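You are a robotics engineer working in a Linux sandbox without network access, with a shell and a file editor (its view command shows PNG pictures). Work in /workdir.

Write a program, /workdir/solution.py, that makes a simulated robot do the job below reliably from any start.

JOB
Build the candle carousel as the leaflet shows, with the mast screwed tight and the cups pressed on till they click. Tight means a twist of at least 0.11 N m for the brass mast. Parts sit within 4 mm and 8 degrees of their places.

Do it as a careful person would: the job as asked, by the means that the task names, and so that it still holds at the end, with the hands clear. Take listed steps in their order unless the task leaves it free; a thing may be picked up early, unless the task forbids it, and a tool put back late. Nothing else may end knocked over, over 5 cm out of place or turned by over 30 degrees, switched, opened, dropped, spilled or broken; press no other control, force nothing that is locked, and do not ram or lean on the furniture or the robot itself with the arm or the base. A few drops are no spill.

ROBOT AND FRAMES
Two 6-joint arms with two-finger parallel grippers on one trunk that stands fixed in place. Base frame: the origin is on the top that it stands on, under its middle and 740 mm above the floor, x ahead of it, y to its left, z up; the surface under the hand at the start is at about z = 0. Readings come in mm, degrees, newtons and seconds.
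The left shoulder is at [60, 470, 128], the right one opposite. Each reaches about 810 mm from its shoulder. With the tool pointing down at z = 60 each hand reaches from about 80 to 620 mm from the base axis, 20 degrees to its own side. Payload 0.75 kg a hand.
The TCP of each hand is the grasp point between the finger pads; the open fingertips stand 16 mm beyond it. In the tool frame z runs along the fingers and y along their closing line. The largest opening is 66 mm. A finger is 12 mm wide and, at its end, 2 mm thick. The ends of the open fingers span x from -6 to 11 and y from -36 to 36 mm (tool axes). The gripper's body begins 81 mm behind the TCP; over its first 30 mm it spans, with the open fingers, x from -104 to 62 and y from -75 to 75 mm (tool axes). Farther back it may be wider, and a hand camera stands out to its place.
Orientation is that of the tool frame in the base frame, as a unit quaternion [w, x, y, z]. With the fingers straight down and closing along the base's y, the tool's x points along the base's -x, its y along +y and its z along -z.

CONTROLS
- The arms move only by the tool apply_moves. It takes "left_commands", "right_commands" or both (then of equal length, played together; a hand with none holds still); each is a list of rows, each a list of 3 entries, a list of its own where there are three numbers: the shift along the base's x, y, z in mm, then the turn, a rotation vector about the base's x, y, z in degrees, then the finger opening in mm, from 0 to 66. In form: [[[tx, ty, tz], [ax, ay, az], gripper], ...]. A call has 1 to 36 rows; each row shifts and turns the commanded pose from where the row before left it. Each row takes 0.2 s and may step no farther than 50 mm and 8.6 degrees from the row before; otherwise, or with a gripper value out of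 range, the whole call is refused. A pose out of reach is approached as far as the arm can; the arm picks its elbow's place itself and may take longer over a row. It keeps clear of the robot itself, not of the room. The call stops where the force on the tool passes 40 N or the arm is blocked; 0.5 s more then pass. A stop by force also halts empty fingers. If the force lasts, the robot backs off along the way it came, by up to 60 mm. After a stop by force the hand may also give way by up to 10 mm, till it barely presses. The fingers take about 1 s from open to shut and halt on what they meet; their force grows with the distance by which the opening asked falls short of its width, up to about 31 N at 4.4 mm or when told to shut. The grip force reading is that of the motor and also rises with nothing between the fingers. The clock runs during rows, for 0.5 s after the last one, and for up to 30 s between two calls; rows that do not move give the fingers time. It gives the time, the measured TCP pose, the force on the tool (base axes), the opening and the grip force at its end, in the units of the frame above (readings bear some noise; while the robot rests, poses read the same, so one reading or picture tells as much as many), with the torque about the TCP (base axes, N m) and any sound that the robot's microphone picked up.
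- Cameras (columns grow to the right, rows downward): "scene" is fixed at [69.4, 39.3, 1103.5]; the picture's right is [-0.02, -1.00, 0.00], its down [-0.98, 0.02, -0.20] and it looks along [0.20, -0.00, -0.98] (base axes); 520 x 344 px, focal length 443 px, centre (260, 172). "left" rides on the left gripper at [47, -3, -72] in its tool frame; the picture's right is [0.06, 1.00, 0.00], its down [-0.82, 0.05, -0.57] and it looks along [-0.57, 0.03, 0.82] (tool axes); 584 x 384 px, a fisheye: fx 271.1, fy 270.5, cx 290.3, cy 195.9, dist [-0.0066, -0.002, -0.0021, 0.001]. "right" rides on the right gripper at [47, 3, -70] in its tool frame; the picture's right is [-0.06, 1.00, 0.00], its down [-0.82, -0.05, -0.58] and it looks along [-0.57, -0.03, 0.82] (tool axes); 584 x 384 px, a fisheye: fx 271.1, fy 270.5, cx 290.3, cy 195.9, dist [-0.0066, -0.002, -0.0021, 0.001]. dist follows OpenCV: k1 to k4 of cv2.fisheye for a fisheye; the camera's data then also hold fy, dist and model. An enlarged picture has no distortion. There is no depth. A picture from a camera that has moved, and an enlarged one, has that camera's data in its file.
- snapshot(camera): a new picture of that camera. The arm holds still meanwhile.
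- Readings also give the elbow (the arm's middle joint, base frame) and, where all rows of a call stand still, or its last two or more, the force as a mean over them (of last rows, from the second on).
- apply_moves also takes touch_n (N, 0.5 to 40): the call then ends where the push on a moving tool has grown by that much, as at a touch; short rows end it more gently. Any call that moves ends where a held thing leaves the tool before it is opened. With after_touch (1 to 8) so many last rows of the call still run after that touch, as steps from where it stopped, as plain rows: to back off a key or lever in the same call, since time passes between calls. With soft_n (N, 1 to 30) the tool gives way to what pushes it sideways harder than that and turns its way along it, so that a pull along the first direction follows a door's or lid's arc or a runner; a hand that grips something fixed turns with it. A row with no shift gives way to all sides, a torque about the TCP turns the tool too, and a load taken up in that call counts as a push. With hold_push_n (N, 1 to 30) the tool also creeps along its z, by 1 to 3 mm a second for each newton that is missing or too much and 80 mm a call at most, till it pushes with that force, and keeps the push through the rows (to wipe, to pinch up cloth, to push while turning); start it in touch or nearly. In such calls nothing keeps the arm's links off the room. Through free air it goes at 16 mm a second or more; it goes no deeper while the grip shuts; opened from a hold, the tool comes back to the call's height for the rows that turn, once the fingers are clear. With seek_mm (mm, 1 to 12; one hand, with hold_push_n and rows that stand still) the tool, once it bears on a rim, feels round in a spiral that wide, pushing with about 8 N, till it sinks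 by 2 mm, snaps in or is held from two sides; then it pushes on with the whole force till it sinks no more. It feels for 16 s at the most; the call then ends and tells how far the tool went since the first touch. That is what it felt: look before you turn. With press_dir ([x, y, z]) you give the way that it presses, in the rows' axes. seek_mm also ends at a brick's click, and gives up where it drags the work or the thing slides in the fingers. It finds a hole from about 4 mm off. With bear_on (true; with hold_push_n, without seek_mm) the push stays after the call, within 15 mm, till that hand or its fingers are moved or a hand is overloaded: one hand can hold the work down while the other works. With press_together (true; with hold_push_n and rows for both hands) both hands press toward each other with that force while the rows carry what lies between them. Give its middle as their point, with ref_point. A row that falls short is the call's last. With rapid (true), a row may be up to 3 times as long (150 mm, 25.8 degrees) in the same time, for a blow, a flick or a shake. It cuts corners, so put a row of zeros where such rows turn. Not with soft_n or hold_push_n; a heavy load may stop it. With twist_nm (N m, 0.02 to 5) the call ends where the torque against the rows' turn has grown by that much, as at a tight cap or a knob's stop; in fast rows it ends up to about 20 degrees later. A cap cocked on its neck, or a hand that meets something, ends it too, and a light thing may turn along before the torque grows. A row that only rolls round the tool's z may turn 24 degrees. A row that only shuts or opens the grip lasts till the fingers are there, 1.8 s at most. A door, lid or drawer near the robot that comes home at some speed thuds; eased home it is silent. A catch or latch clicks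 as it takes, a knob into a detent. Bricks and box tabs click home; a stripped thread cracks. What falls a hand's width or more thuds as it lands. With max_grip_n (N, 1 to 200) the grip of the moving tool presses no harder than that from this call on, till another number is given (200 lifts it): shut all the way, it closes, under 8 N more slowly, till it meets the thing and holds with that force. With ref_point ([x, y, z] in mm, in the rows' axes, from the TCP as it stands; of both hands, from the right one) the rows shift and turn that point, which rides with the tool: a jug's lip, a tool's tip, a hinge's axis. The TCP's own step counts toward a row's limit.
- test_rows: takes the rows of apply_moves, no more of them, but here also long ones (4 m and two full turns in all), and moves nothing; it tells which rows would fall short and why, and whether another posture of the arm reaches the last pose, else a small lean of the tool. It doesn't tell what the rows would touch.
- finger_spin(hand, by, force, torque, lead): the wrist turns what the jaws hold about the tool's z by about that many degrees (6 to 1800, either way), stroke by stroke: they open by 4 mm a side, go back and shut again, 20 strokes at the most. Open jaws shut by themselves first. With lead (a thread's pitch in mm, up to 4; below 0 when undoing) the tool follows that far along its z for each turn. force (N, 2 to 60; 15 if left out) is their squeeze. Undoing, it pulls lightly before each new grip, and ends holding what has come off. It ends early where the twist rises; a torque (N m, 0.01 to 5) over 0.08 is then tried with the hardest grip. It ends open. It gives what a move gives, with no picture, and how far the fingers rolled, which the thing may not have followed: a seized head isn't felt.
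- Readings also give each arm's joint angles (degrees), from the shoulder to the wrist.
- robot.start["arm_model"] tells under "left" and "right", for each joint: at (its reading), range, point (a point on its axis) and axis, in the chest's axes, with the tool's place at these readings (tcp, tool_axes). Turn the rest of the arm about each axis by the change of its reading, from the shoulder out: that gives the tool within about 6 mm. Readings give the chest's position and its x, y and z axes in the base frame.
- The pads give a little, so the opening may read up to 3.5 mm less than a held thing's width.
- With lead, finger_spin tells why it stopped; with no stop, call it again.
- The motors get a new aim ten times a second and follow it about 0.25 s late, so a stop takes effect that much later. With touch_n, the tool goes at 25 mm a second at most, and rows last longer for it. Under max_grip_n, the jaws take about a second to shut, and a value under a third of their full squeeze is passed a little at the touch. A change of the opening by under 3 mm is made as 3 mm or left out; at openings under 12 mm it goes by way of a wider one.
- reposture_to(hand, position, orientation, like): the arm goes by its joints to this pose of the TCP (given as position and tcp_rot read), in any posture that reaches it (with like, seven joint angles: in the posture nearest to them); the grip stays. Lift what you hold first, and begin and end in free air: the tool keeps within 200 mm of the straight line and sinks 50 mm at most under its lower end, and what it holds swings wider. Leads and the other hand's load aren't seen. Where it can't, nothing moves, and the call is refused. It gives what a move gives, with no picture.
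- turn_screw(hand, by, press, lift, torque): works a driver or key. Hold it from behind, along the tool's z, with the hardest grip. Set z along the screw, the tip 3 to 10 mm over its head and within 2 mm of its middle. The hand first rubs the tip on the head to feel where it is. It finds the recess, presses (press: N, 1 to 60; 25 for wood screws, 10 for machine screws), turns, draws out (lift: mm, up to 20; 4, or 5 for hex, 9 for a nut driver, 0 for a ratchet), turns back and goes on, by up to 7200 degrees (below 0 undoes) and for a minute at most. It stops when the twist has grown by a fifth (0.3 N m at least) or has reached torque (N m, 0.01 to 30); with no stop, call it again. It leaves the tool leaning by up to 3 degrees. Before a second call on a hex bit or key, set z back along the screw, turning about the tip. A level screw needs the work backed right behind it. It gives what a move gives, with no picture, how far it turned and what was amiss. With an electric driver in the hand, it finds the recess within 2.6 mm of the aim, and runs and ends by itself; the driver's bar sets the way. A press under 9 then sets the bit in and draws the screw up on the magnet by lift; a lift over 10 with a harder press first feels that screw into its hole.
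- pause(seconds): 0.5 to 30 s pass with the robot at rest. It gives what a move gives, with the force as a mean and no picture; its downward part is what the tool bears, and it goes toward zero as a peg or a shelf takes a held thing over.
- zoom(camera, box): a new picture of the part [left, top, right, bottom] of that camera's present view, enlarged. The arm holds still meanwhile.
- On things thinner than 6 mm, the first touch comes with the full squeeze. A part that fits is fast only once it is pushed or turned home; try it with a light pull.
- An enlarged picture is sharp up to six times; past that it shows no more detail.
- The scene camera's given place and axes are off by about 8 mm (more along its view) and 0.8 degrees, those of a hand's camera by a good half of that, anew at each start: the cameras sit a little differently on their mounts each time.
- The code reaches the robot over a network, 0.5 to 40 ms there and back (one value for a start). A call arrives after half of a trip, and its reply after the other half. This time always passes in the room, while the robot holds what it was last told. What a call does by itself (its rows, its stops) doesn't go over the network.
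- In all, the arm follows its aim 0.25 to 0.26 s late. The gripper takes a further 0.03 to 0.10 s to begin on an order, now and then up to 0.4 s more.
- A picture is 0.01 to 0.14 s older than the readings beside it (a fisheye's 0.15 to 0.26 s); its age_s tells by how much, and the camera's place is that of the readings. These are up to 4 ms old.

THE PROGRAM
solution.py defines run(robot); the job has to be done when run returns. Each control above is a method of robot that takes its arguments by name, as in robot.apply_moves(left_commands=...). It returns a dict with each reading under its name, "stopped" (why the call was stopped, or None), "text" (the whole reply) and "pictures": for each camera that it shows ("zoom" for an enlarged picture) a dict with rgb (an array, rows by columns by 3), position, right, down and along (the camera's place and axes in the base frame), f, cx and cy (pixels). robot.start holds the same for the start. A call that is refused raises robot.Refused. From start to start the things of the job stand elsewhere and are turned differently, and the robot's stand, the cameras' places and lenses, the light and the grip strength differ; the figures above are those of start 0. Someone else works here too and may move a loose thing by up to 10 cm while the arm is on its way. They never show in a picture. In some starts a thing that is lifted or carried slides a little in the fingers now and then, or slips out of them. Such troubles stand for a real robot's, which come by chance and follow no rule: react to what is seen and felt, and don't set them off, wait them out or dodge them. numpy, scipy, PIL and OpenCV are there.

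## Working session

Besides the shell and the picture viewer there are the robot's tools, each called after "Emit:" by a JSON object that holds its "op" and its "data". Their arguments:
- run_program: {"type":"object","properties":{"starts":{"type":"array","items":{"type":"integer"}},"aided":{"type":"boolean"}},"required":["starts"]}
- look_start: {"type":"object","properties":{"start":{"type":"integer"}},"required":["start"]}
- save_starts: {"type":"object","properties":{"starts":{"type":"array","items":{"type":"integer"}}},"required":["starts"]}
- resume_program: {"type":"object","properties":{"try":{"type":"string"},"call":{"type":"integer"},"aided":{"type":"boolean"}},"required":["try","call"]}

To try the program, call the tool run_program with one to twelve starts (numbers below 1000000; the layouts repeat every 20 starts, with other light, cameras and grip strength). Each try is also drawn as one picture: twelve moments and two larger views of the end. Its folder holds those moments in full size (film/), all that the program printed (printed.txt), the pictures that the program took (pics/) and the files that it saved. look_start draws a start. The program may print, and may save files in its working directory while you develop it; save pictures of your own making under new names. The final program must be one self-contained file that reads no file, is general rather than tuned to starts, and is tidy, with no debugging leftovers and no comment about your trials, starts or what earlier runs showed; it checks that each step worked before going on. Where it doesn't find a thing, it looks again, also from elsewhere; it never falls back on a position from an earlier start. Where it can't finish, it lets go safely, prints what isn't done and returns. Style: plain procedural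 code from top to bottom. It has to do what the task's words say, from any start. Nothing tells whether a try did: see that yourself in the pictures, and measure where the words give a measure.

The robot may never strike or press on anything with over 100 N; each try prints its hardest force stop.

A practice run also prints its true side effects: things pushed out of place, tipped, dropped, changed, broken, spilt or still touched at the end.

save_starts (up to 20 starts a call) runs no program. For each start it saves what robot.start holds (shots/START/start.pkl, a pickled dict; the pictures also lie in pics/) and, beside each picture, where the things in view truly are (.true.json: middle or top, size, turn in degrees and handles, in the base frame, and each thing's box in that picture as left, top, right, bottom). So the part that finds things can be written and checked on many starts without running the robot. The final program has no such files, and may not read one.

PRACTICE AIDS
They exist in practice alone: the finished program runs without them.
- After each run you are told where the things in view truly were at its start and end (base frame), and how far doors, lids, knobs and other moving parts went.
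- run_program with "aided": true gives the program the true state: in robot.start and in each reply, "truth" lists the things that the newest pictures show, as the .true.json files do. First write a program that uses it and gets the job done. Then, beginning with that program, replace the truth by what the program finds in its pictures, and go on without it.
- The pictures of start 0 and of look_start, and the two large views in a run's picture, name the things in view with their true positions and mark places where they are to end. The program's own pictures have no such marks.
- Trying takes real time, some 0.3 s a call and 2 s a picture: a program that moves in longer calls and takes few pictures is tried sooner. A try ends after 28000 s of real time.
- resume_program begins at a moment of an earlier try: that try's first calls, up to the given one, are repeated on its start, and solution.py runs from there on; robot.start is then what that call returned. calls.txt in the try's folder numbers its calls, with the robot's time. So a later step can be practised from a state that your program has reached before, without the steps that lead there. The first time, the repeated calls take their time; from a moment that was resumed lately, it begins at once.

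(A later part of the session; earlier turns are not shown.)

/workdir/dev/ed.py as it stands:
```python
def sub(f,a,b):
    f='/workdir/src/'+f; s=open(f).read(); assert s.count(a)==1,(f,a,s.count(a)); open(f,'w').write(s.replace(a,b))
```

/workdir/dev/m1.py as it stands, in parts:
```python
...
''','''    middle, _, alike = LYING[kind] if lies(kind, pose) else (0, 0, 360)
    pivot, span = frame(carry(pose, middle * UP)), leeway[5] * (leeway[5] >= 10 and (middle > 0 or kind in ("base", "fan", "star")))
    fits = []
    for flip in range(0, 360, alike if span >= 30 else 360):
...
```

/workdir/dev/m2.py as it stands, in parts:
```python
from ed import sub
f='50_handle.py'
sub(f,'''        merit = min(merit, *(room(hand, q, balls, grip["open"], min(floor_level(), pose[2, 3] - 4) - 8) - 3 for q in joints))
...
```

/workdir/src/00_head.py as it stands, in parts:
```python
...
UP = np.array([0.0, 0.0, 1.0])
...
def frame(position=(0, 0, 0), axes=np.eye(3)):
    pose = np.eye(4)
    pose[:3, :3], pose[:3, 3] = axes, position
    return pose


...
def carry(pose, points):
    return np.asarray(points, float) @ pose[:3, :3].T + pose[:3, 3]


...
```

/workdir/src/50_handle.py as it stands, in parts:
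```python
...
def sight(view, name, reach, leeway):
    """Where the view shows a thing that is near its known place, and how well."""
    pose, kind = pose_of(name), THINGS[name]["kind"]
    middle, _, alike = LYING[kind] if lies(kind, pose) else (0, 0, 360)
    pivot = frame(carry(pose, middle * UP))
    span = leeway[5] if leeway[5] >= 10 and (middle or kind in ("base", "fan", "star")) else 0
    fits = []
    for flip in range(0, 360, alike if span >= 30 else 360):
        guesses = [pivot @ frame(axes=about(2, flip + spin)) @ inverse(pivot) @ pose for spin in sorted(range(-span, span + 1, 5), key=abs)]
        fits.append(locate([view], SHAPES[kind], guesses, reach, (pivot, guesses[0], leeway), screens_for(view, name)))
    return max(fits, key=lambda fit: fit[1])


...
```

Emit:
{"op": "run_program", "data": {"starts": [0,1,2,3,4,5,6,7,8,15], "aided": true}}

```text
start 0: the program ran to its end; ended at 549 s after 418 calls; force stops 0; side effects: carousel candle2 is still touched; picture: runs/035_start0/film.png
truly, at the start (base frame, mm): chime candle middle [425.0, -190.0, 53.0], turned -90.0 degrees; chime candle middle [425.0, -240.0, 53.0], turned -90.0 degrees; chime candle middle [425.0, -290.0, 53.0], turned -90.0 degrees; brass fan wheel middle [425.0, 257.0, 29.0], turned -99.0 degrees; red star middle [265.0, 200.0, 43.0], turned -90.0 degrees; brass mast middle [295.0, 95.0, 84.0], turned -90.0 degrees; brass candle cup middle [293.0, -251.0, 24.0], turned 38.0 degrees; brass candle cup middle [169.0, -201.0, 19.0], turned 97.0 degrees; brass candle cup middle [355.0, -396.0, 24.0], turned 152.0 degrees; red iron base middle [355.0, -40.0, 21.0], turned -90.0 degrees
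truly, at the end (base frame, mm): chime candle middle [425.0, -190.0, 53.0], turned -90.0 degrees; chime candle middle [425.0, -240.0, 53.0], turned -90.0 degrees; chime candle middle [403.0, -43.0, 115.0], turned -76.0 degrees; brass fan wheel middle [425.0, 256.0, 29.0], turned -99.0 degrees; red star middle [265.0, 200.0, 43.0], turned -90.0 degrees; brass mast middle [354.0, -41.0, 98.0], turned -85.0 degrees; brass candle cup middle [401.0, -41.0, 38.0], turned 68.0 degrees; brass candle cup middle [331.0, -81.0, 38.0], turned 9.0 degrees; brass candle cup middle [331.0, 0.0, 38.0], turned 167.0 degrees; red iron base middle [354.0, -41.0, 21.0], turned -90.0 degrees; green work board middle [445.0, -40.0, 18.0], turned -90.0 degrees; leaflet middle [599.0, -40.0, 142.0], turned -90.0 degrees
CRASH ame(axes=about(2, flip + spin)) @ inverse(pivot) @ pose for spin in sorted(range(-span, span + 1, 5), key=abs)]
                                                                                                    ~~~~~^^^^^^^^^^^^^^^^^^^^
TypeError: 'float' object cannot be interpreted as an integer

start 1: the program ran to its end; ended at 1030 s after 607 calls; force stops 0; side effects: none; picture: runs/035_start1/film.png
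truly, at the start (base frame, mm): chime candle middle [425.0, -190.0, 53.0], turned -90.0 degrees; chime candle middle [425.0, -240.0, 53.0], turned -90.0 degrees; chime candle middle [425.0, -290.0, 53.0], turned -90.0 degrees; brass fan wheel middle [387.0, 122.0, 29.0], turned -92.0 degrees; red star middle [265.0, 200.0, 43.0], turned -90.0 degrees; brass mast middle [295.0, 95.0, 84.0], turned -90.0 degrees; brass candle cup middle [244.0, -123.0, 24.0], turned -6.0 degrees; brass candle cup middle [429.0, -357.0, 24.0], turned 177.0 degrees; brass candle cup middle [286.0, -256.0, 24.0], turned 59.0 degrees; red iron base middle [355.0, -40.0, 21.0], turned -90.0 degrees; green work board middle [445.0, -40.0, 18.0], turned -90.0 degrees; leaflet middle [599.0, -40.0, 142.0], turned -90.0 degrees
truly, at the end (base frame, mm): chime candle middle [425.0, -190.0, 53.0], turned -90.0 degrees; chime candle middle [425.0, -240.0, 53.0], turned -90.0 degrees; chime candle middle [425.0, -290.0, 53.0], turned -90.0 degrees; brass fan wheel middle [387.0, 122.0, 29.0], turned -92.0 degrees; red star middle [265.0, 200.0, 43.0], turned -90.0 degrees; brass mast middle [355.0, -40.0, 98.0], turned -79.0 degrees; brass candle cup middle [402.0, -40.0, 38.0], turned -8.0 degrees; brass candle cup middle [351.0, -316.0, 24.0], turned 41.0 degrees; brass candle cup middle [331.0, 1.0, 38.0], turned 56.0 degrees; red iron base middle [355.0, -40.0, 21.0], turned -90.0 degrees
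Not done: not all cups are pressed on; not begun: candle, fan, star

start 2: the program ran to its end; ended at 537 s after 409 calls; force stops 0; side effects: carousel candle1 is still touched; picture: runs/035_start2/film.png
truly, at the start (base frame, mm): chime candle middle [425.0, -90.0, 53.0], turned -90.0 degrees; chime candle middle [425.0, -140.0, 53.0], turned -90.0 degrees; chime candle middle [425.0, -190.0, 53.0], turned -90.0 degrees; brass fan wheel middle [430.0, 372.0, 29.0], turned 83.0 degrees; red star middle [265.0, 300.0, 43.0], turned -90.0 degrees; brass mast middle [295.0, 195.0, 84.0], turned -90.0 degrees; brass candle cup middle [383.0, 188.0, 24.0], turned 155.0 degrees; brass candle cup middle [195.0, 40.0, 24.0], turned -4.0 degrees; brass candle cup middle [234.0, -254.0, 24.0], turned 171.0 degrees; red iron base middle [355.0, 60.0, 21.0], turned -90.0 degrees; green work board middle [445.0, 60.0, 18.0], turned -90.0 degrees; leaflet middle [599.0, 60.0, 142.0], turned -90.0 degrees
truly, at the end (base frame, mm): chime candle middle [357.0, 10.0, 61.0], turned -130.0 degrees; chime candle middle [334.0, 102.0, 125.0], turned -140.0 degrees; chime candle middle [425.0, -190.0, 53.0], turned -90.0 degrees; brass fan wheel middle [430.0, 372.0, 29.0], turned 83.0 degrees; red star middle [265.0, 300.0, 43.0], turned -90.0 degrees; brass mast middle [351.0, 59.0, 98.0], turned -86.0 degrees; brass candle cup middle [398.0, 57.0, 38.0], turned 152.0 degrees; brass candle cup middle [330.0, 101.0, 38.0], turned 20.0 degrees; brass candle cup middle [326.0, 20.0, 38.0], turned 157.0 degrees; red iron base middle [351.0, 59.0, 21.0], turned -93.0 degrees; green work board middle [445.0, 60.0, 18.0], turned -90.0 degrees; leaflet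 middle [599.0, 60.0, 142.0], turned -90.0 degrees; soap bar middle [310.0, -685.0, 9.0], turned -2.0 degrees
CRASH ame(axes=about(2, flip + spin)) @ inverse(pivot) @ pose for spin in sorted(range(-span, span + 1, 5), key=abs)]
                                                                                                    ~~~~~^^^^^^^^^^^^^^^^^^^^
TypeError: 'float' object cannot be interpreted as an integer

start 3: the program ran to its end; ended at 314 s after 194 calls; force stops 0; side effects: none; picture: runs/035_start3/film.png
truly, at the start (base frame, mm): chime candle middle [425.0, -140.0, 53.0], turned -90.0 degrees; chime candle middle [425.0, -190.0, 53.0], turned -90.0 degrees; chime candle middle [425.0, -240.0, 53.0], turned -90.0 degrees; brass fan wheel middle [430.0, 313.0, 29.0], turned -178.0 degrees; red star middle [265.0, 250.0, 43.0], turned -90.0 degrees; brass mast middle [295.0, 145.0, 84.0], turned -90.0 degrees; brass candle cup middle [452.0, -295.0, 24.0], turned -97.0 degrees; brass candle cup middle [238.0, 45.0, 24.0], turned 73.0 degrees; brass candle cup middle [350.0, -107.0, 24.0], turned 164.0 degrees; red iron base middle [355.0, 10.0, 21.0], turned -90.0 degrees; green work board middle [445.0, 10.0, 18.0], turned -90.0 degrees; leaflet middle [599.0, 10.0, 142.0], turned -90.0 degrees
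truly, at the end (base frame, mm): chime candle middle [425.0, -140.0, 53.0], turned -90.0 degrees; chime candle middle [425.0, -190.0, 53.0], turned -90.0 degrees; chime candle middle [425.0, -240.0, 53.0], turned -90.0 degrees; brass fan wheel middle [430.0, 313.0, 29.0], turned -178.0 degrees; red star middle [265.0, 250.0, 43.0], turned -90.0 degrees; brass mast middle [255.0, 12.0, 25.0], turned -88.0 degrees; brass candle cup middle [452.0, -295.0, 24.0], turned -97.0 degrees; brass candle cup middle [238.0, 45.0, 24.0], turned 73.0 degrees; brass candle cup middle [350.0, -107.0, 24.0], turned 164.0 degrees
truly, parts that move: red mailer left inner wall turns from 90 (shut) to 0 (open) degrees: 0 at the start, 0 to 0 on the way, 0 at the end
Not done: the mast is not screwed tight; not begun: cup, candle, fan, star

start 4: the program ran to its end; ended at 302 s after 173 calls; force stops 0; side effects: none; picture: runs/035_start4/film.png
truly, at the start (base frame, mm): chime candle middle [425.0, -90.0, 53.0], turned -90.0 degrees; chime candle middle [425.0, -140.0, 53.0], turned -90.0 degrees; chime candle middle [425.0, -190.0, 53.0], turned -90.0 degrees; brass fan wheel middle [435.0, 368.0, 29.0], turned 34.0 degrees; red star middle [265.0, 300.0, 43.0], turned -90.0 degrees; brass mast middle [295.0, 195.0, 84.0], turned -90.0 degrees; brass candle cup middle [209.0, 265.0, 24.0], turned -52.0 degrees; brass candle cup middle [223.0, -32.0, 24.0], turned -132.0 degrees; brass candle cup middle [298.0, -260.0, 24.0], turned -164.0 degrees; red iron base middle [355.0, 60.0, 21.0], turned -90.0 degrees; green work board middle [445.0, 60.0, 18.0], turned -90.0 degrees; leaflet middle [599.0, 60.0, 142.0], turned -90.0 degrees
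truly, at the end (base frame, mm): chime candle middle [425.0, -90.0, 53.0], turned -90.0 degrees; chime candle middle [425.0, -140.0, 53.0], turned -90.0 degrees; chime candle middle [425.0, -190.0, 53.0], turned -90.0 degrees; brass fan wheel middle [435.0, 368.0, 29.0], turned 34.0 degrees; red star middle [265.0, 300.0, 43.0], turned -90.0 degrees; brass mast middle [298.0, 212.0, 20.0], turned 38.0 degrees; brass candle cup middle [209.0, 265.0, 24.0], turned -52.0 degrees; brass candle cup middle [223.0, -32.0, 24.0], turned -132.0 degrees; brass candle cup middle [298.0, -260.0, 24.0], turned -164.0 degrees; red iron base middle [355.0, 60.0, 21.0], turned -90.0 degrees; soap bar middle [310.0, -685.0, 9.0], turned -2.0 degrees
truly, parts that move: red mailer left inner wall turns from 90 (shut) to 0 (open) degrees: 0 at the start, 0 to 0 on the way, 0 at the end
Not done: the mast is not screwed tight; not begun: cup, candle, fan, star

start 5: the program ran to its end; ended at 553 s after 401 calls; force stops 0; side effects: carousel candle0 is still touched; picture: runs/035_start5/film.png
truly, at the start (base frame, mm): chime candle middle [425.0, -90.0, 53.0], turned -90.0 degrees; chime candle middle [425.0, -140.0, 53.0], turned -90.0 degrees; chime candle middle [425.0, -190.0, 53.0], turned -90.0 degrees; brass fan wheel middle [387.0, 232.0, 29.0], turned 175.0 degrees; red star middle [265.0, 300.0, 43.0], turned -90.0 degrees; brass mast middle [295.0, 195.0, 84.0], turned -90.0 degrees; brass candle cup middle [284.0, -291.0, 24.0], turned -142.0 degrees; brass candle cup middle [194.0, -175.0, 24.0], turned 33.0 degrees; brass candle cup middle [372.0, -237.0, 24.0], turned 118.0 degrees; red iron base middle [355.0, 60.0, 21.0], turned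 -90.0 degrees; green work board middle [445.0, 60.0, 18.0], turned -90.0 degrees; leaflet middle [599.0, 60.0, 142.0], turned -90.0 degrees
truly, at the end (base frame, mm): chime candle middle [329.0, 102.0, 123.0], turned 165.0 degrees; chime candle middle [425.0, -140.0, 53.0], turned -90.0 degrees; chime candle middle [425.0, -190.0, 53.0], turned -90.0 degrees; brass fan wheel middle [387.0, 232.0, 29.0], turned 175.0 degrees; red star middle [265.0, 300.0, 43.0], turned -90.0 degrees; brass mast middle [355.0, 60.0, 98.0], turned -83.0 degrees; brass candle cup middle [402.0, 60.0, 38.0], turned -140.0 degrees; brass candle cup middle [331.0, 101.0, 38.0], turned 49.0 degrees; brass candle cup middle [331.0, 19.0, 38.0], turned 131.0 degrees; red iron base middle [355.0, 60.0, 21.0], turned -90.0 degrees; green work board middle [445.0, 60.0, 18.0], turned -90.0 degrees; leaflet middle [599.0, 60.0, 142.0], turned -90.0 degrees; soap bar middle [310.0, -685.0, 9.0], turned -2.0 degrees
truly, parts that move: red mailer left inner wall turns from 90 (shut) to 0 (open) degrees: 0 at the start, 0 to 0 on the way, 0 at the end; red mailer left outer wall turns from 90 (shut) to 0 (open) degrees: -0 at the start, -0 to -0 on the way, -0 at the end; red mailer left back ear turns from 90 (shut) to 0 (open) degrees: 0 at the start, 0 to 0 on the way, 0 at the end
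CRASH ame(axes=about(2, flip + spin)) @ inverse(pivot) @ pose for spin in sorted(range(-span, span + 1, 5), key=abs)]
                                                                                                    ~~~~~^^^^^^^^^^^^^^^^^^^^
TypeError: 'float' object cannot be interpreted as an integer

start 6: the program ran to its end; ended at 284 s after 176 calls; force stops 0; side effects: none; picture: runs/035_start6/film.png
truly, at the start (base frame, mm): chime candle middle [425.0, -140.0, 53.0], turned -90.0 degrees; chime candle middle [425.0, -190.0, 53.0], turned -90.0 degrees; chime candle middle [425.0, -240.0, 53.0], turned -90.0 degrees; brass fan wheel middle [410.0, 292.0, 29.0], turned -76.0 degrees; red star middle [265.0, 250.0, 43.0], turned -90.0 degrees; brass mast middle [295.0, 145.0, 84.0], turned -90.0 degrees; brass candle cup middle [433.0, 131.0, 24.0], turned -127.0 degrees; brass candle cup middle [340.0, -193.0, 24.0], turned 28.0 degrees; brass candle cup middle [267.0, -175.0, 24.0], turned 135.0 degrees; red iron base middle [355.0, 10.0, 21.0], turned -90.0 degrees; green work board middle [445.0, 10.0, 18.0], turned -90.0 degrees; leaflet middle [599.0, 10.0, 142.0], turned -90.0 degrees
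truly, at the end (base frame, mm): chime candle middle [425.0, -140.0, 53.0], turned -90.0 degrees; chime candle middle [425.0, -190.0, 53.0], turned -90.0 degrees; chime candle middle [425.0, -240.0, 53.0], turned -90.0 degrees; brass fan wheel middle [410.0, 292.0, 29.0], turned -76.0 degrees; red star middle [265.0, 250.0, 43.0], turned -90.0 degrees; brass mast middle [313.0, 176.0, 20.0], turned -179.0 degrees; brass candle cup middle [433.0, 131.0, 24.0], turned -127.0 degrees; brass candle cup middle [340.0, -193.0, 24.0], turned 28.0 degrees; brass candle cup middle [267.0, -175.0, 24.0], turned 135.0 degrees
truly, parts that move: red mailer left inner wall turns from 90 (shut) to 0 (open) degrees: 0 at the start, 0 to 0 on the way, 0 at the end
Not done: the mast is not screwed tight; not begun: cup, candle, fan, star

start 7: the program ran to its end; ended at 720 s after 495 calls; force stops 0; side effects: carousel candle1 is still touched; picture: runs/035_start7/film.png
truly, at the start (base frame, mm): chime candle middle [425.0, -140.0, 53.0], turned -90.0 degrees; chime candle middle [425.0, -190.0, 53.0], turned -90.0 degrees; chime candle middle [425.0, -240.0, 53.0], turned -90.0 degrees; brass fan wheel middle [419.0, 341.0, 29.0], turned 121.0 degrees; red star middle [265.0, 250.0, 43.0], turned -90.0 degrees; brass mast middle [295.0, 145.0, 84.0], turned -90.0 degrees; brass candle cup middle [169.0, -230.0, 15.0], turned -19.0 degrees; brass candle cup middle [219.0, -132.0, 24.0], turned -142.0 degrees; brass candle cup middle [287.0, -100.0, 24.0], turned -175.0 degrees; red iron base middle [355.0, 10.0, 21.0], turned -90.0 degrees; green work board middle [445.0, 10.0, 18.0], turned -90.0 degrees; leaflet middle [599.0, 10.0,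 142.0], turned -90.0 degrees
truly, at the end (base frame, mm): chime candle middle [425.0, -140.0, 53.0], turned -90.0 degrees; chime candle middle [400.0, 11.0, 119.0], turned -91.0 degrees; chime candle middle [191.0, -341.0, 15.0], turned 43.0 degrees; brass fan wheel middle [419.0, 341.0, 29.0], turned 121.0 degrees; red star middle [265.0, 250.0, 43.0], turned -90.0 degrees; brass mast middle [355.0, 10.0, 98.0], turned -86.0 degrees; brass candle cup middle [331.0, -30.0, 38.0], turned -85.0 degrees; brass candle cup middle [331.0, 51.0, 38.0], turned -158.0 degrees; brass candle cup middle [402.0, 10.0, 38.0], turned -163.0 degrees; red iron base middle [355.0, 10.0, 21.0], turned -90.0 degrees; green work board middle [445.0, 10.0, 18.0], turned -90.0 degrees; leaflet middle [599.0, 10.0, 142.0], turned -90.0 degrees
truly, parts that move: red mailer left inner wall turns from 90 (shut) to 0 (open) degrees: 0 at the start, 0 to 0 on the way, 0 at the end
CRASH ame(axes=about(2, flip + spin)) @ inverse(pivot) @ pose for spin in sorted(range(-span, span + 1, 5), key=abs)]
                                                                                                    ~~~~~^^^^^^^^^^^^^^^^^^^^
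TypeError: 'float' object cannot be interpreted as an integer

start 8: the program ran to its end; ended at 864 s after 582 calls; force stops 0; side effects: carousel candle0 is still touched; picture: runs/035_start8/film.png
truly, at the start (base frame, mm): chime candle middle [425.0, -90.0, 53.0], turned -90.0 degrees; chime candle middle [425.0, -140.0, 53.0], turned -90.0 degrees; chime candle middle [425.0, -190.0, 53.0], turned -90.0 degrees; brass fan wheel middle [173.0, 312.0, 23.0], turned 78.0 degrees; red star middle [265.0, 300.0, 43.0], turned -90.0 degrees; brass mast middle [295.0, 195.0, 84.0], turned -90.0 degrees; brass candle cup middle [360.0, -131.0, 24.0], turned 127.0 degrees; brass candle cup middle [176.0, 18.0, 20.0], turned 94.0 degrees; brass candle cup middle [318.0, -249.0, 24.0], turned -116.0 degrees; red iron base middle [355.0, 60.0, 21.0], turned -90.0 degrees; green work board middle [445.0, 60.0, 18.0], turned -90.0 degrees; leaflet middle [599.0, 60.0, 142.0], turned -90.0 degrees
truly, at the end (base frame, mm): chime candle middle [333.0, 101.0, 127.0], turned -125.0 degrees; chime candle middle [425.0, -140.0, 53.0], turned -90.0 degrees; chime candle middle [425.0, -190.0, 53.0], turned -90.0 degrees; brass fan wheel middle [173.0, 312.0, 23.0], turned 78.0 degrees; red star middle [265.0, 298.0, 43.0], turned -86.0 degrees; brass mast middle [350.0, 59.0, 98.0], turned 156.0 degrees; brass candle cup middle [397.0, 55.0, 38.0], turned 35.0 degrees; brass candle cup middle [330.0, 101.0, 38.0], turned 103.0 degrees; brass candle cup middle [324.0, 20.0, 38.0], turned -121.0 degrees; red iron base middle [350.0, 59.0, 21.0], turned -94.0 degrees; green work board middle [445.0, 60.0, 18.0], turned -90.0 degrees; leaflet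 middle [599.0, 60.0, 142.0], turned -90.0 degrees; soap bar middle [310.0, -685.0, 9.0], turned -2.0 degrees
truly, parts that move: red mailer left inner wall turns from 90 (shut) to 0 (open) degrees: 0 at the start, 0 to 0 on the way, 0 at the end; red mailer left outer wall turns from 90 (shut) to 0 (open) degrees: -0 at the start, -0 to -0 on the way, -0 at the end
CRASH ame(axes=about(2, flip + spin)) @ inverse(pivot) @ pose for spin in sorted(range(-span, span + 1, 5), key=abs)]
                                                                                                    ~~~~~^^^^^^^^^^^^^^^^^^^^
TypeError: 'float' object cannot be interpreted as an integer

start 15: the program ran to its end; ended at 536 s after 400 calls; force stops 0; side effects: carousel candle0 is still touched; picture: runs/035_start15/film.png
truly, at the start (base frame, mm): chime candle middle [375.0, -140.0, 53.0], turned -90.0 degrees; chime candle middle [375.0, -190.0, 53.0], turned -90.0 degrees; chime candle middle [375.0, -240.0, 53.0], turned -90.0 degrees; brass fan wheel middle [314.0, 299.0, 29.0], turned 18.0 degrees; red star middle [215.0, 250.0, 43.0], turned -90.0 degrees; brass mast middle [245.0, 145.0, 84.0], turned -90.0 degrees; brass candle cup middle [362.0, 153.0, 24.0], turned -134.0 degrees; brass candle cup middle [307.0, -218.0, 24.0], turned -31.0 degrees; brass candle cup middle [118.0, -141.0, 15.0], turned -11.0 degrees; red iron base middle [305.0, 10.0, 21.0], turned -90.0 degrees; green work board middle [395.0, 10.0, 18.0], turned -90.0 degrees; leaflet middle [549.0, 10.0, 142.0], turned -90.0 degrees
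truly, at the end (base frame, mm): chime candle middle [283.0, 49.0, 125.0], turned -108.0 degrees; chime candle middle [375.0, -190.0, 53.0], turned -90.0 degrees; chime candle middle [375.0, -240.0, 53.0], turned -90.0 degrees; brass fan wheel middle [314.0, 299.0, 29.0], turned 18.0 degrees; red star middle [215.0, 250.0, 43.0], turned -90.0 degrees; brass mast middle [305.0, 10.0, 98.0], turned -82.0 degrees; brass candle cup middle [352.0, 10.0, 38.0], turned -136.0 degrees; brass candle cup middle [282.0, -31.0, 38.0], turned -5.0 degrees; brass candle cup middle [282.0, 51.0, 38.0], turned -163.0 degrees; red iron base middle [305.0, 10.0, 21.0], turned -90.0 degrees; green work board middle [395.0, 10.0, 18.0], turned -90.0 degrees; leaflet middle [549.0, 10.0, 142.0], turned -90.0 degrees
truly, parts that move: red mailer left inner wall turns from 90 (shut) to 0 (open) degrees: 0 at the start, 0 to 0 on the way, 0 at the end
CRASH ame(axes=about(2, flip + spin)) @ inverse(pivot) @ pose for spin in sorted(range(-span, span + 1, 5), key=abs)]
                                                                                                    ~~~~~^^^^^^^^^^^^^^^^^^^^
TypeError: 'float' object cannot be interpreted as an integer
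```

```bash
cd /workdir/dev; python3 - <<'EOF'
from ed import sub
sub('50_handle.py','''    pivot, span = frame(carry(pose, middle * UP)), leeway[5] * (leeway[5] >= 10 and (middle > 0 or kind in ("base", "fan", "star")))
''','''    pivot = frame(carry(pose, middle * UP))
    span = leeway[5] if leeway[5] >= 10 and (middle or kind in ("base", "fan", "star")) else 0
''')
EOF
cd ..; for s in 3 4 6; do echo == $s; sed -n '/EXP drop/,$p' runs/035_start$s/log.txt | sed 's/  */ /g' | cut -c1-200 | grep -v "< confirm\|> inspect\|< inspect\|> confirm" | head -32; done
```

```text
== 3
 119 EXP drop mast [310. 113.6 69.2] [([310.0, 113.0, 84.0], 0)]
 119 < insert None
 119 > free_hand (left)
 121 > find_again (mast)
 124 sight #41 mast 0.92 d[-16.2 33.4 1.1] tilt 0.3 at [310.5 114.2 10.2] [310, 113, 84] y-88 t0 z9
 124 < find_again None
 124 < free_hand True
 124 > fetch (mast [356. 10.6 23.5 0. 0. 0.3] base)
 124 > pick (left mast 0 -180)
 127 sight #42 mast 0.85 d[-0.5 0. -0.2] tilt 0.3 at [310.1 114.2 10. ] [310, 113, 84] y-88 t0 z9
 135 sight #43 mast 0.87 d[ 0.2 -0.1 -0.1] tilt 0.3 at [310.3 114.2 9.9] [310, 113, 84] y-88 t0 z9
 138 sight_load #44 0.88 d[-0.2 0.8 -0.3] turn 0.1 tilt 0.3 open 18.1 [310, 114, 84] y-88 t0 z9
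 141 sight_load #46 0.87 d[ -0.7 2.7 -22.8] turn 1.3 tilt 1.5 open 18.1 [309, 116, 104] y-92 t1 z29
 141 < pick True
 141 < fetch (left 0)
 141 > insert (left base [ 0. 0. 14.4] 0)
 143 < insert None
 143 > free_hand (left)
 145 > find_again (mast)
 148 sight #47 mast 0.35 d[ 4.6 4. -0.8] tilt 4.1 at [361.4 13.3 22.7] [255, 12, 25] y-88 t99 z-3
 151 sight #48 mast 0.27 d[-13.7 2.8 -1.5] tilt 2.0 at [343.1 12.2 22. ] [255, 12, 25] y-88 t99 z-3
 151 > survey (True)
 188 search mast False 0.75@[ 444. -307. 9.] 0.55@[247. 70. 9.] 0.55@[ 343. -131. 9.] [255, 12, 25] y-88 t99 z-3
 188 search mast True 0.85@[357. 23. 26.] 0.80@[202. 88. 14.] 0.74@[329. 89. 23.] [255, 12, 25] y-88 t99 z-3
 191 sight #61 mast 0.82 d[-26.9 -14. 10.5] tilt 98.7 at [329.9 9.5 36.5] [255, 12, 25] y-88 t99 z-3
 191 < survey None
 191 < find_again None
 191 < free_hand True
 191 > fetch (mast [356. 10.6 23.5 0. 0. 0.3] base)
 191 < fetch None
 191 < mount None
 191 > free_hand (left)
== 4
 120 EXP drop mast [317.9 134.2 80.6] [([298.0, 212.0, 20.0], 91)]
 120 < insert None
 120 > free_hand (left)
 122 > find_again (mast)
 126 sight #41 mast 0.22 d[-16.6 15.3 -2.7] tilt 0.6 at [316.6 117.8 18.9] [298, 212, 20] y38 t91 z5
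 129 sight #42 mast 0.15 d[-2.2 -8.8 2.2] tilt 5.8 at [331. 93.7 23.7] [298, 212, 20] y38 t91 z5
 129 > survey (True)
 166 search mast False 0.53@[ 312. -278. 7.] 0.56@[320. 169. 7.] 0.46@[368. 400. 7.] [298, 212, 20] y38 t91 z5
 166 search mast True 1.21@[324. 148. 18.] 1.09@[274. 254. 18.] 1.00@[248. 301. 12.] [298, 212, 20] y38 t91 z5
 170 sight #55 mast 0.89 d[-1.5 0.4 1.7] tilt 91.6 at [323. 148. 19.4] [298, 212, 20] y38 t91 z5
 170 < survey None
 170 < find_again None
 170 < free_hand True
 170 > fetch (mast [349.1 63. 21.6 0. 0. 0.5] base)
 170 < fetch None
 170 < mount None
 170 > free_hand (left)
 170 < free_hand True
 171 > free_hand (right)
 171 < free_hand True
 171 FINAL candle [127, -302] t0 z53 | candle [127, -352] t0 z53 | candle [127, -402] t0 z53 | wheel [137, 156] t0 z29 | star [-33, 88] t0 z43 y-90 | mast [298.0, 212.0, 20.0] t91 z20 | cup [-89, 53] 
 171 end: real 425 clock 301.8
== 6
 124 EXP drop mast [330.8 65.2 89.2] [([313.0, 176.0, 20.0], 91)]
 124 < insert None
 124 > free_hand (left)
 126 > find_again (mast)
 129 sight #42 mast 0.26 d[ 5.7 -3.3 -2.2] tilt 5.3 at [350. 33.1 21.3] [313, 176, 20] y-179 t91 z1
 132 sight #43 mast 0.30 d[ 1.9 -3. -0.5] tilt 6.6 at [346.2 33.3 23. ] [313, 176, 20] y-179 t91 z1
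 132 > survey (True)
 169 search mast False 0.61@[319. 165. 9.] 0.65@[321. 137. 9.] 0.57@[316. 185. 9.] [313, 176, 20] y-179 t91 z1
 169 search mast True 1.09@[312. 217. 16.] 1.29@[315. 101. 21.] 0.92@[309. 51. 18.] [313, 176, 20] y-179 t91 z1
 173 sight #56 mast 0.88 d[-0.7 0.8 0.5] tilt 91.0 at [314. 102. 21.6] [313, 176, 20] y-179 t91 z1
 173 < survey None
 173 < find_again None
 173 < free_hand True
 173 > fetch (mast [352.7 10.4 23.5 0. 0. -0.1] base)
 173 < fetch None
 173 < mount None
 173 > free_hand (left)
 173 < free_hand True
 174 > free_hand (right)
 174 < free_hand True
 174 FINAL candle [112, -316] t0 z53 | candle [112, -366] t0 z53 | candle [112, -416] t0 z53 | wheel [97, 116] t0 z29 | star [-48, 74] t0 z43 y-90 | mast [313.0, 176.0, 20.0] t91 z20 | cup [120, -45] 
 174 end: real 415 clock 284.2
```

```bash
cd /workdir; python3 dev/sum.py 35 0 1 2 5 7 8 15 | cut -c1-210 | grep -v "Traceback\|FINAL\|TypeError"
```

```text
== 035_start0    ~~~~~^^^^^^^^^^^^^^^^^^^^
   115 > set_down (left [229.6 -38.6 7.7 0. 0. 0. ])
   119 EXP drop mast [276.6 62.4 65. ] [([278.0, 61.0, 84.0], 0)]
   121 > find_again (mast)
   124 sight #41 mast 0.88 d[19.5 29.6 -0.2] tilt 0.3 at [276.8 61.7 7.5] [278, 61, 84] y-86 t0 z9
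   137 > set_down (left [229.6 -38.6 7.7 0. 0. 0. ])
   273 > insert (right base [47.1 0. 14.2]  hovers 2 
   323 > insert (right base [-23.5 40.8 14. hovers 2 
== 035_start1 Not done: not all cups are pressed on; not begun: candle, fan, star 604 end: real 1163 clock 1029.8
   117 sight_load #41 0.91 d[ 0.7 -0.4 -19.8] turn 0.7 tilt 0.1 open 18.0 [294, 95, 108] y-85 t0 z33
   117 > set_down (left [230.9 -38.7 8.4 0. 0. 0. ])
   121 EXP drop mast [265.9 43.5 62.5] [([265.0, 42.0, 84.0], 0)]
   123 > find_again (mast)
   126 sight #42 mast 0.90 d[15.4 29.1 0.6] tilt 0.3 at [265.5 43.2 9.1] [265, 42, 84] y-81 t0 z9
   142 > set_down (left [230.9 -38.7 8.4 0. 0. 0. ])
   319 sight_load #79 0.83 d[-0.6 0.1 -9.3] turn 1.7 tilt 1.9 open 17.2 [331, 2, 60] y56 t2 z44
   364 EXP drop cup 3 [ 389.2 -306.6 154.2] [([402.0, -40.0, 38.0], 0), ([351.0, -316.0, 24.0], 118), ([331.0, 1.0, 38.0], 0)]
   360 > insert (right base [-23.6 -40.8 14 hovers 0 FAILED
   366 > find_again (cup 3)
   369 sight #90 cup 3 0.19 d[ 7. 10.2 7.6] tilt 3.9 at [ 379.9 -280.9 16. ] [351, -316, 24] y41 t118 z-6
   373 sight #91 cup 3 0.23 d[-20.2 -21. 4.8] tilt 5.7 at [ 352.7 -312.1 13.3] [351, -316, 24] y41 t118 z-6
   373 < confirm False
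   417 sight #104 cup 3 0.27 d[ 3.8 -5.7 1.1] tilt 7.7 at [ 358.4 -319.2 10.3] [351, -316, 24] y41 t118 z-6
   421 sight #105 cup 3 0.39 d[-4.7 4.3 4.6] tilt 34.0 at [ 349.9 -309.2 13.7] [351, -316, 24] y41 t118 z-6
   421 < confirm False
   425 sight #106 cup 3 0.92 d[ -9.2 -11.7 15.4] tilt 0.1 at [402.6 -38.9 22.8] [402, -40, 38] y-8 t0 z23
   425 < confirm False
   428 sight #107 cup 3 0.53 d[-24.1 12.9 4.7] tilt 16.8 at [316.9 -4.6 13.9] [331, 1, 38] y56 t0 z23
   431 sight #108 cup 3 0.64 d[ 0.8 28.9 2.6] tilt 12.8 at [341.8 11.5 11.8] [331, 1, 38] y56 t0 z23
   435 < pick False
   440 < pick False
   444 < pick False
   448 sight #112 cup 3 0.15 d[-1.6 1.3 -0.9] tilt 10.7 at [338.4 14.6 13.9] [331, 1, 38] y56 t0 z23
   449 > find_again (cup 3)
   452 sight #113 cup 3 0.85 d[ -6.2 -13.4 7. ] tilt 0.7 at [333.8 -0.1 21.8] [331, 1, 38] y56 t0 z23
   452 < confirm False
   495 sight #126 cup 3 0.22 d[ 1. 4. -11.3] tilt 21.0 at [ 355.2 -309.8 -1.8] [351, -316, 24] y41 t118 z-6
   499 sight #127 cup 3 0.37 d[-4.9 4.7 4. ] tilt 32.8 at [ 349.2 -309. 13.5] [351, -316, 24] y41 t118 z-6
   499 < confirm False
   503 sight #128 cup 3 0.92 d[-6.7 -7.3 9.7] tilt 0.2 at [402.6 -39. 22.8] [402, -40, 38] y-8 t0 z23
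   503 < confirm False
   506 sight #129 cup 3 0.23 d[0.8 0. 2.5] tilt 13.9 at [346.9 -19.6 18.6] [331, 1, 38] y56 t0 z23
   509 sight #130 cup 3 0.93 d[-14. 21.7 7. ] tilt 0.3 at [332.1 2. 23.1] [331, 1, 38] y56 t0 z23
   509 < confirm False
   551 sight #143 cup 3 0.25 d[ 0.2 -0.9 -9.8] tilt 26.4 at [ 352.9 -320.7 2.4] [351, -316, 24] y41 t118 z-6
   554 sight #144 cup 3 0.25 d[-2.2 7.2 -1.9] tilt 20.9 at [ 350.5 -312.6 10.3] [351, -316, 24] y41 t118 z-6
   554 < confirm False
   558 sight #145 cup 3 0.92 d[-5.9 -8.5 9.7] tilt 0.2 at [402.9 -39. 22.8] [402, -40, 38] y-8 t0 z23
   558 < confirm False
   599 sight #158 cup 3 0.22 d[ 2.4 -3.8 0.6] tilt 4.8 at [ 356.7 -317.7 13.2] [351, -316, 24] y41 t118 z-6
   603 sight #159 cup 3 0.37 d[-5. 3.6 0.6] tilt 28.7 at [ 349.3 -310.3 13.2] [351, -316, 24] y41 t118 z-6
   603 < confirm False
   603 < pick False
   603 < fetch None
== 035_start2    ~~~~~^^^^^^^^^^^^^^^^^^^^
   222 > insert (left base [47.1 0. 14.2] 0 hovers 2 
   320 EXP drop cup 1 [ 256. -186.7 65.9] [([398.0, 57.0, 38.0], 0), ([330.0, 101.0, 38.0], 0), ([255.0, -184.0, 24.0], 0)]
   316 > insert (right base [-23.6 -40.8 14 hovers 0 FAILED
   322 > find_again (cup 1)
   325 sight #82 cup 1 0.81 d[-13.4 -34.3 -0.3] tilt 0.3 at [ 256.3 -183.8 8.3] [255, -184, 24] y177 t0 z9
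   379 !! apply_moves ['heard: thud']
   381 EXP drop candle 2 [354.4 7.8 218. ] [([357.0, 10.0, 61.0], 0), ([425.0, -140.0, 53.0], 0), ([425.0, -190.0, 53.0], 0)]
   377 > insert (left cup 2 [ 0. 0. 11.] -3 hovers 0 FAILED
   383 > find_again (candle 2)
   386 sight #98 candle 2 0.91 d[ 4.6 -29.2 12.9] tilt 0.2 at [360.1 10.7 22.2] [357, 10, 61] y-130 t0 z23
== 035_start5    ~~~~~^^^^^^^^^^^^^^^^^^^^
   375 !! apply_moves ['heard: thud']
   377 EXP drop candle 3 [392.7 -49. 122.7] [([396.0, -51.0, 47.0], 0), ([425.0, -140.0, 53.0], 0), ([425.0, -190.0, 53.0], 0)]
   373 > insert (left cup 1 [ 0. 0. 11.] 15 hovers 0 FAILED
   379 > find_again (candle 3)
   382 sight #103 candle 3 0.93 d[ 13.7 -19.9 0.8] tilt 0.6 at [390.9 -47.2 9.9] [396, -51, 47] y-104 t0 z9
== 035_start7    ~~~~~^^^^^^^^^^^^^^^^^^^^
   125 EXP drop mast [309.2 123.4 60.6] [([302.0, 129.0, 84.0], 0)]
   121 > insert (left base [ 0. 0. 14.4] 0) hovers 0 FAILED
   127 > find_again (mast)
   130 sight #42 mast 0.87 d[-14.4 34.5 0.4] tilt 0.1 at [311. 123.4 9.6] [302, 129, 84] y-91 t0 z9
   370 !! apply_moves ['heard: thud']
   372 EXP drop candle 3 [ 389.2 -132.7 229.1] [([425.0, -140.0, 53.0], 0), ([425.0, -190.0, 53.0], 0), ([191.0, -341.0, 15.0], 90)]
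   368 > insert (right cup 3 [ 0. 0. 11.] 0 hovers 0 FAILED
   374 > find_again (candle 3)
   377 sight #96 candle 3 0.91 d[ 25.8 -28. 0.5] tilt 4.7 at [ 423.7 -148.4 10. ] [425, -140, 53] y-90 t0 z15
   377 < confirm False
   417 sight #109 candle 3 0.51 d[ 7.3 79.2 -3.9] tilt 91.8 at [205.8 221.2 11.8] [425, -140, 53] y-90 t0 z15
   420 sight #110 candle 3 0.50 d[10.9 77.2 1.1] tilt 94.3 at [209.5 219.1 16.8] [425, -140, 53] y-90 t0 z15
   420 < confirm False
   423 sight #111 candle 3 0.51 d[-14. 82. 1.4] tilt 91.6 at [ 496.3 -128.5 17.8] [425, -140, 53] y-90 t0 z15
   427 sight #112 candle 3 0.53 d[ 8.8 80.4 0.2] tilt 92.6 at [ 519. -130.1 16.5] [425, -140, 53] y-90 t0 z15
   427 < confirm False
   430 sight #113 candle 3 0.87 d[14.3 30.7 -1.8] tilt 2.7 at [ 426.4 -202.1 13.8] [425, -190, 53] y-90 t0 z15
   430 < confirm False
== 035_start8    ~~~~~^^^^^^^^^^^^^^^^^^^^
   106 sight #37 cup 2 0.06 d[-3.6 -0.4 1. ] tilt 16.9 at [172.5 11.8 7.5] [137, 100, 15] y118 t0 z0
   110 sight #38 cup 2 0.14 d[-2.4 1.3 -3. ] tilt 16.1 at [173.7 13.5 3.6] [137, 100, 15] y118 t0 z0
   110 < confirm False
   117 sight #40 cup 3 0.19 d[ 5.7 21.3 4.4] tilt 12.6 at [181.8 33.5 11. ] [137, 100, 15] y118 t0 z0
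   120 sight #41 cup 3 0.15 d[-2.6 -2.1 -5.2] tilt 12.0 at [173.5 10.1 1.4] [137, 100, 15] y118 t0 z0
   120 < confirm False
   123 sight #42 cup 3 0.11 d[ 1.8 -1.4 2.4] tilt 29.2 at [182.9 13.9 11.2] [137, 100, 15] y118 t0 z0
   126 sight #43 cup 3 0.18 d[0.1 9.7 9.7] tilt 32.8 at [181.2 25. 18.5] [137, 100, 15] y118 t0 z0
   126 < confirm False
   129 sight #44 cup 3 0.24 d[ 3.3 6.3 -2.8] tilt 22.4 at [292.3 191.2 11.2] [137, 100, 15] y118 t0 z0
   134 sight #45 cup 3 0.18 d[-0.3 8.8 -3.1] tilt 22.3 at [288.7 193.6 10.8] [137, 100, 15] y118 t0 z0
   134 < confirm False
   230 EXP drop mast [325.5 127.8 83.6] [([295.0, 215.0, 25.0], 86)]
   226 > insert (left base [ 0. 0. 14.4] 0) hovers 0 FAILED
   232 > find_again (mast)
   235 sight #75 mast 0.14 d[-0.4 -3. -0.6] tilt 0.4 at [338.1 92. 24.8] [295, 215, 25] y-150 t86 z5
   238 sight #76 mast 0.18 d[-0.2 -1.8 0. ] tilt 6.6 at [338.3 93.3 25.4] [295, 215, 25] y-150 t86 z5
   238 < confirm False
   279 sight #89 mast 0.79 d[ 41.8 -132. -3.1] tilt 87.3 at [322.7 142.9 19.9] [295, 215, 25] y-150 t86 z5
   292 > set_down (left [246.5 118.9 11. 0. 0. 0. ])
   517 < press_home False
== 035_start15    ~~~~~^^^^^^^^^^^^^^^^^^^^
   307 > insert (right base [-23.5 40.8 14. hovers 3 
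   373 !! apply_moves ['heard: thud']
   375 EXP drop candle 1 [292.1 -78.2 264.4] [([284.0, -78.0, 47.0], 0), ([375.0, -190.0, 53.0], 0), ([375.0, -240.0, 53.0], 0)]
   371 > insert (left cup 2 [ 0. 0. 11.] 15 hovers 0 FAILED
   377 > find_again (candle 1)
   380 sight #95 candle 1 0.97 d[-10.9 -14.2 -0.1] tilt 0.4 at [285.4 -75.7 10.1] [284, -78, 47] y-68 t0 z9
```

```bash
cd /workdir; sed -n '/^ *49[0-9] /,/^ *54[0-9] /p' runs/035_start8/log.txt | sed 's/  */ /g' | cut -c1-170 | head -50; echo; grep " search " runs/035_start7/log.txt | tail -6 | sed 's/  */ /g' | cut -c1-200;  sed -n '/^ 430 /,$p' runs/035_start7/log.txt | sed 's/  */ /g' | cut -c1-170 | head -14
```

```text
 494 sight #134 cup 3 0.84 d[ 0. -0. 0.2] tilt 0.2 at [137.6 95. 2.1] [137, 100, 15] y118 t0 z0
 497 sight_load #135 0.83 d[-0.9 0.8 0.1] turn 0.2 tilt 0.2 open 17.9 [137, 100, 15] y118 t0 z0
 499 sight_load #136 0.83 d[ 0. -0.1 -0.1] turn 0.0 tilt 0.2 open 17.9 [137, 101, 60] y118 t0 z45
 499 < pick True
 499 < fetch (left -15)
 499 > insert (left base [-23.5 40.8 14.2] -15)
 502 sight_load #137 0.82 d[-0. 0.1 0.1] turn 0.0 tilt 0.5 open 17.9 [330, 102, 70] y101 t1 z56
 503 sight #138 base 0.89 d[0.4 0.2 0.1] tilt 0.0 at [350.7 53.3 12. ] [350, 58, 21] y-94 t0 z9
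 506 sight_load #139 0.86 d[-0. -0. -0.] turn 0.0 tilt 0.3 open 17.9 [331, 101, 56] y101 t0 z41
 507 sight #140 base 0.89 d[-0.1 -0.2 0. ] tilt 0.0 at [350.6 53.1 12. ] [350, 58, 21] y-94 t0 z9
 509 hover at [-0.3 0. 9.3] tilt [0.3 0. ] calls 2
 510 above at [ 0.4 -0.2 1.3] tilt [0.3 0.1]
 511 sight_load #141 0.86 d[-0. -0. -0.1] turn 0.1 tilt 0.3 open 17.8 [330, 101, 39] y101 t1 z24
 511 above at [ 0.4 -0.3 1.2] tilt [0.3 0. ]
 511 < insert [330.2 95.5 26.2 0. 0. -19.3]
 511 > press_home (left [330.2 95.5 26.2 0. 0. -19.3])
 512 push F8 at [ 0.3 -0.4 1. ] tilt [0.1 0.1] [1.4, -0.4, 5.7]
 512 above at [ 0.3 -0.4 1. ] tilt [0.1 0.1]
 513 push F14 at [ 0.2 -0.1 1. ] tilt [-0.1 -0.2] [3.6, -3.1, 10.7]
 513 above at [ 0.2 -0.1 1. ] tilt [-0.1 -0.2]
 514 push F19 at [-0.2 0.2 1.1] tilt [-0. -0.3] [0.5, -1.2, 12.9]
 514 above at [-0.2 0.2 1.1] tilt [-0. -0.3]
 515 push F24 at [-0.5 0.4 1. ] tilt [-0. -0.3] [3.9, -4.0, 15.1]
 515 above at [-0.5 0.4 1. ] tilt [-0. -0.3]
 516 push F29 at [-0.7 1.5 0.2] tilt [-0.1 -0.6] [4.3, -3.8, 17.9]
 516 above at [-0.7 1.5 0.2] tilt [-0.1 -0.6]
 517 push F34 at [-1.1 2.2 -0.4] tilt [-0.1 -1. ] [3.6, -4.3, 20.0]
 517 above at [-1.1 2.2 -0.4] tilt [-0.1 -1. ]
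 517 < press_home False
 518 push F0 at [-0.6 1.7 0.2] tilt [-0.4 -1. ] [1.6, -0.9, 0.9]
 518 > let_go (left)
 520 < let_go None
 520 > free_hand (left)
 520 < free_hand True
 520 > fetch (cup [330.2 95.5 26.2 0. 0. -4.3] base)
 520 > pick (left cup 3 40 -75)
 523 sight #142 cup 3 0.87 d[ 0.6 -1.3 0.8] tilt 0.7 at [330.2 96. 27.2] [330, 101, 39] y102 t0 z24
 531 sight #143 cup 3 0.83 d[ 0. -0.1 0.5] tilt 0.7 at [330.2 95.9 27.7] [330, 101, 39] y102 t0 z24
 534 sight_load #144 0.81 d[-0.3 0. -0.1] turn 0.0 tilt 0.7 open 17.9 [330, 101, 39] y102 t0 z24
 536 sight_load #145 0.81 d[-0. -0. -0.] turn 0.0 tilt 0.7 open 17.9 [330, 103, 83] y102 t0 z68
 536 < pick True
 536 < fetch (left -15)
 536 > insert (left base [-23.5 40.8 14.2] -15)
 539 sight_load #146 0.82 d[-0. -0.1 -0.1] turn 0.0 tilt 0.2 open 17.9 [330, 100, 75] y102 t1 z60
 540 sight #147 base 0.88 d[0.2 0.2 0.5] tilt 0.1 at [350.8 53.3 12.4] [350, 59, 21] y-94 t0 z9

 101 search cup False 1.42@[ 171. -234. -0.] 1.29@[ 292. -106. 10.] 0.62@[303. 122. 6.] [169, -230, 15] y-19 t2 z0
 101 search cup False 1.29@[ 292. -106. 10.] 0.62@[303. 122. 6.] 0.57@[300. 81. 19.] [287, -100, 24] y-175 t0 z9
 414 search candle False 1.24@[ 428. -199. 15.] 0.88@[ 509. -131. 16.] 0.90@[ 412. -233. 16.] [425, -190, 53] y-90 t0 z15
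 414 search candle True 0.95@[ 510. -210. 16.] 0.81@[201. 358. 13.] 0.96@[199. 142. 16.] [425, -140, 53] y-90 t0 z15
 468 search candle False 0.73@[ 202. -360. 16.] 0.83@[ 519. -110. 16.] 0.71@[ 213. -375. 16.] [425, -140, 53] y-90 t0 z15
 468 search candle True 0.97@[ 509. -211. 18.] 0.93@[ 509. -106. 23.] 1.23@[ 164. -318. 12.] [191, -341, 15] y43 t90 z6
 430 sight #113 candle 3 0.87 d[14.3 30.7 -1.8] tilt 2.7 at [ 426.4 -202.1 13.8] [425, -190, 53] y-90 t0 z15
 430 < inspect ([ 426.4 -202.1 13.8 -2.3 1.5 -2.5] 0.87)
 430 < confirm False
 468 search candle False 0.73@[ 202. -360. 16.] 0.83@[ 519. -110. 16.] 0.71@[ 213. -375. 16.] [425, -140, 53] y-90 t0 z15
 468 search candle True 0.97@[ 509. -211. 18.] 0.93@[ 509. -106. 23.] 1.23@[ 164. -318. 12.] [191, -341, 15] y43 t90 z6
 468 > confirm (candle 3)
 468 > inspect (candle 3 22 (20 20 8 12 12 30) 2)
 471 sight #126 candle 3 0.90 d[1.3 0.8 6. ] tilt 90.4 at [ 165. -316.9 17.9] [191, -341, 15] y43 t90 z6
 471 < inspect ([ 165. -316.9 17.9 38.5 84.2 -36.9] 0.90)
 471 < confirm True
 471 < survey None
 471 < find_again None
 471 < free_hand True
 471 > fetch (candle [408.2 1.4 34.8 0. 0. -1.5] cup 3)
```

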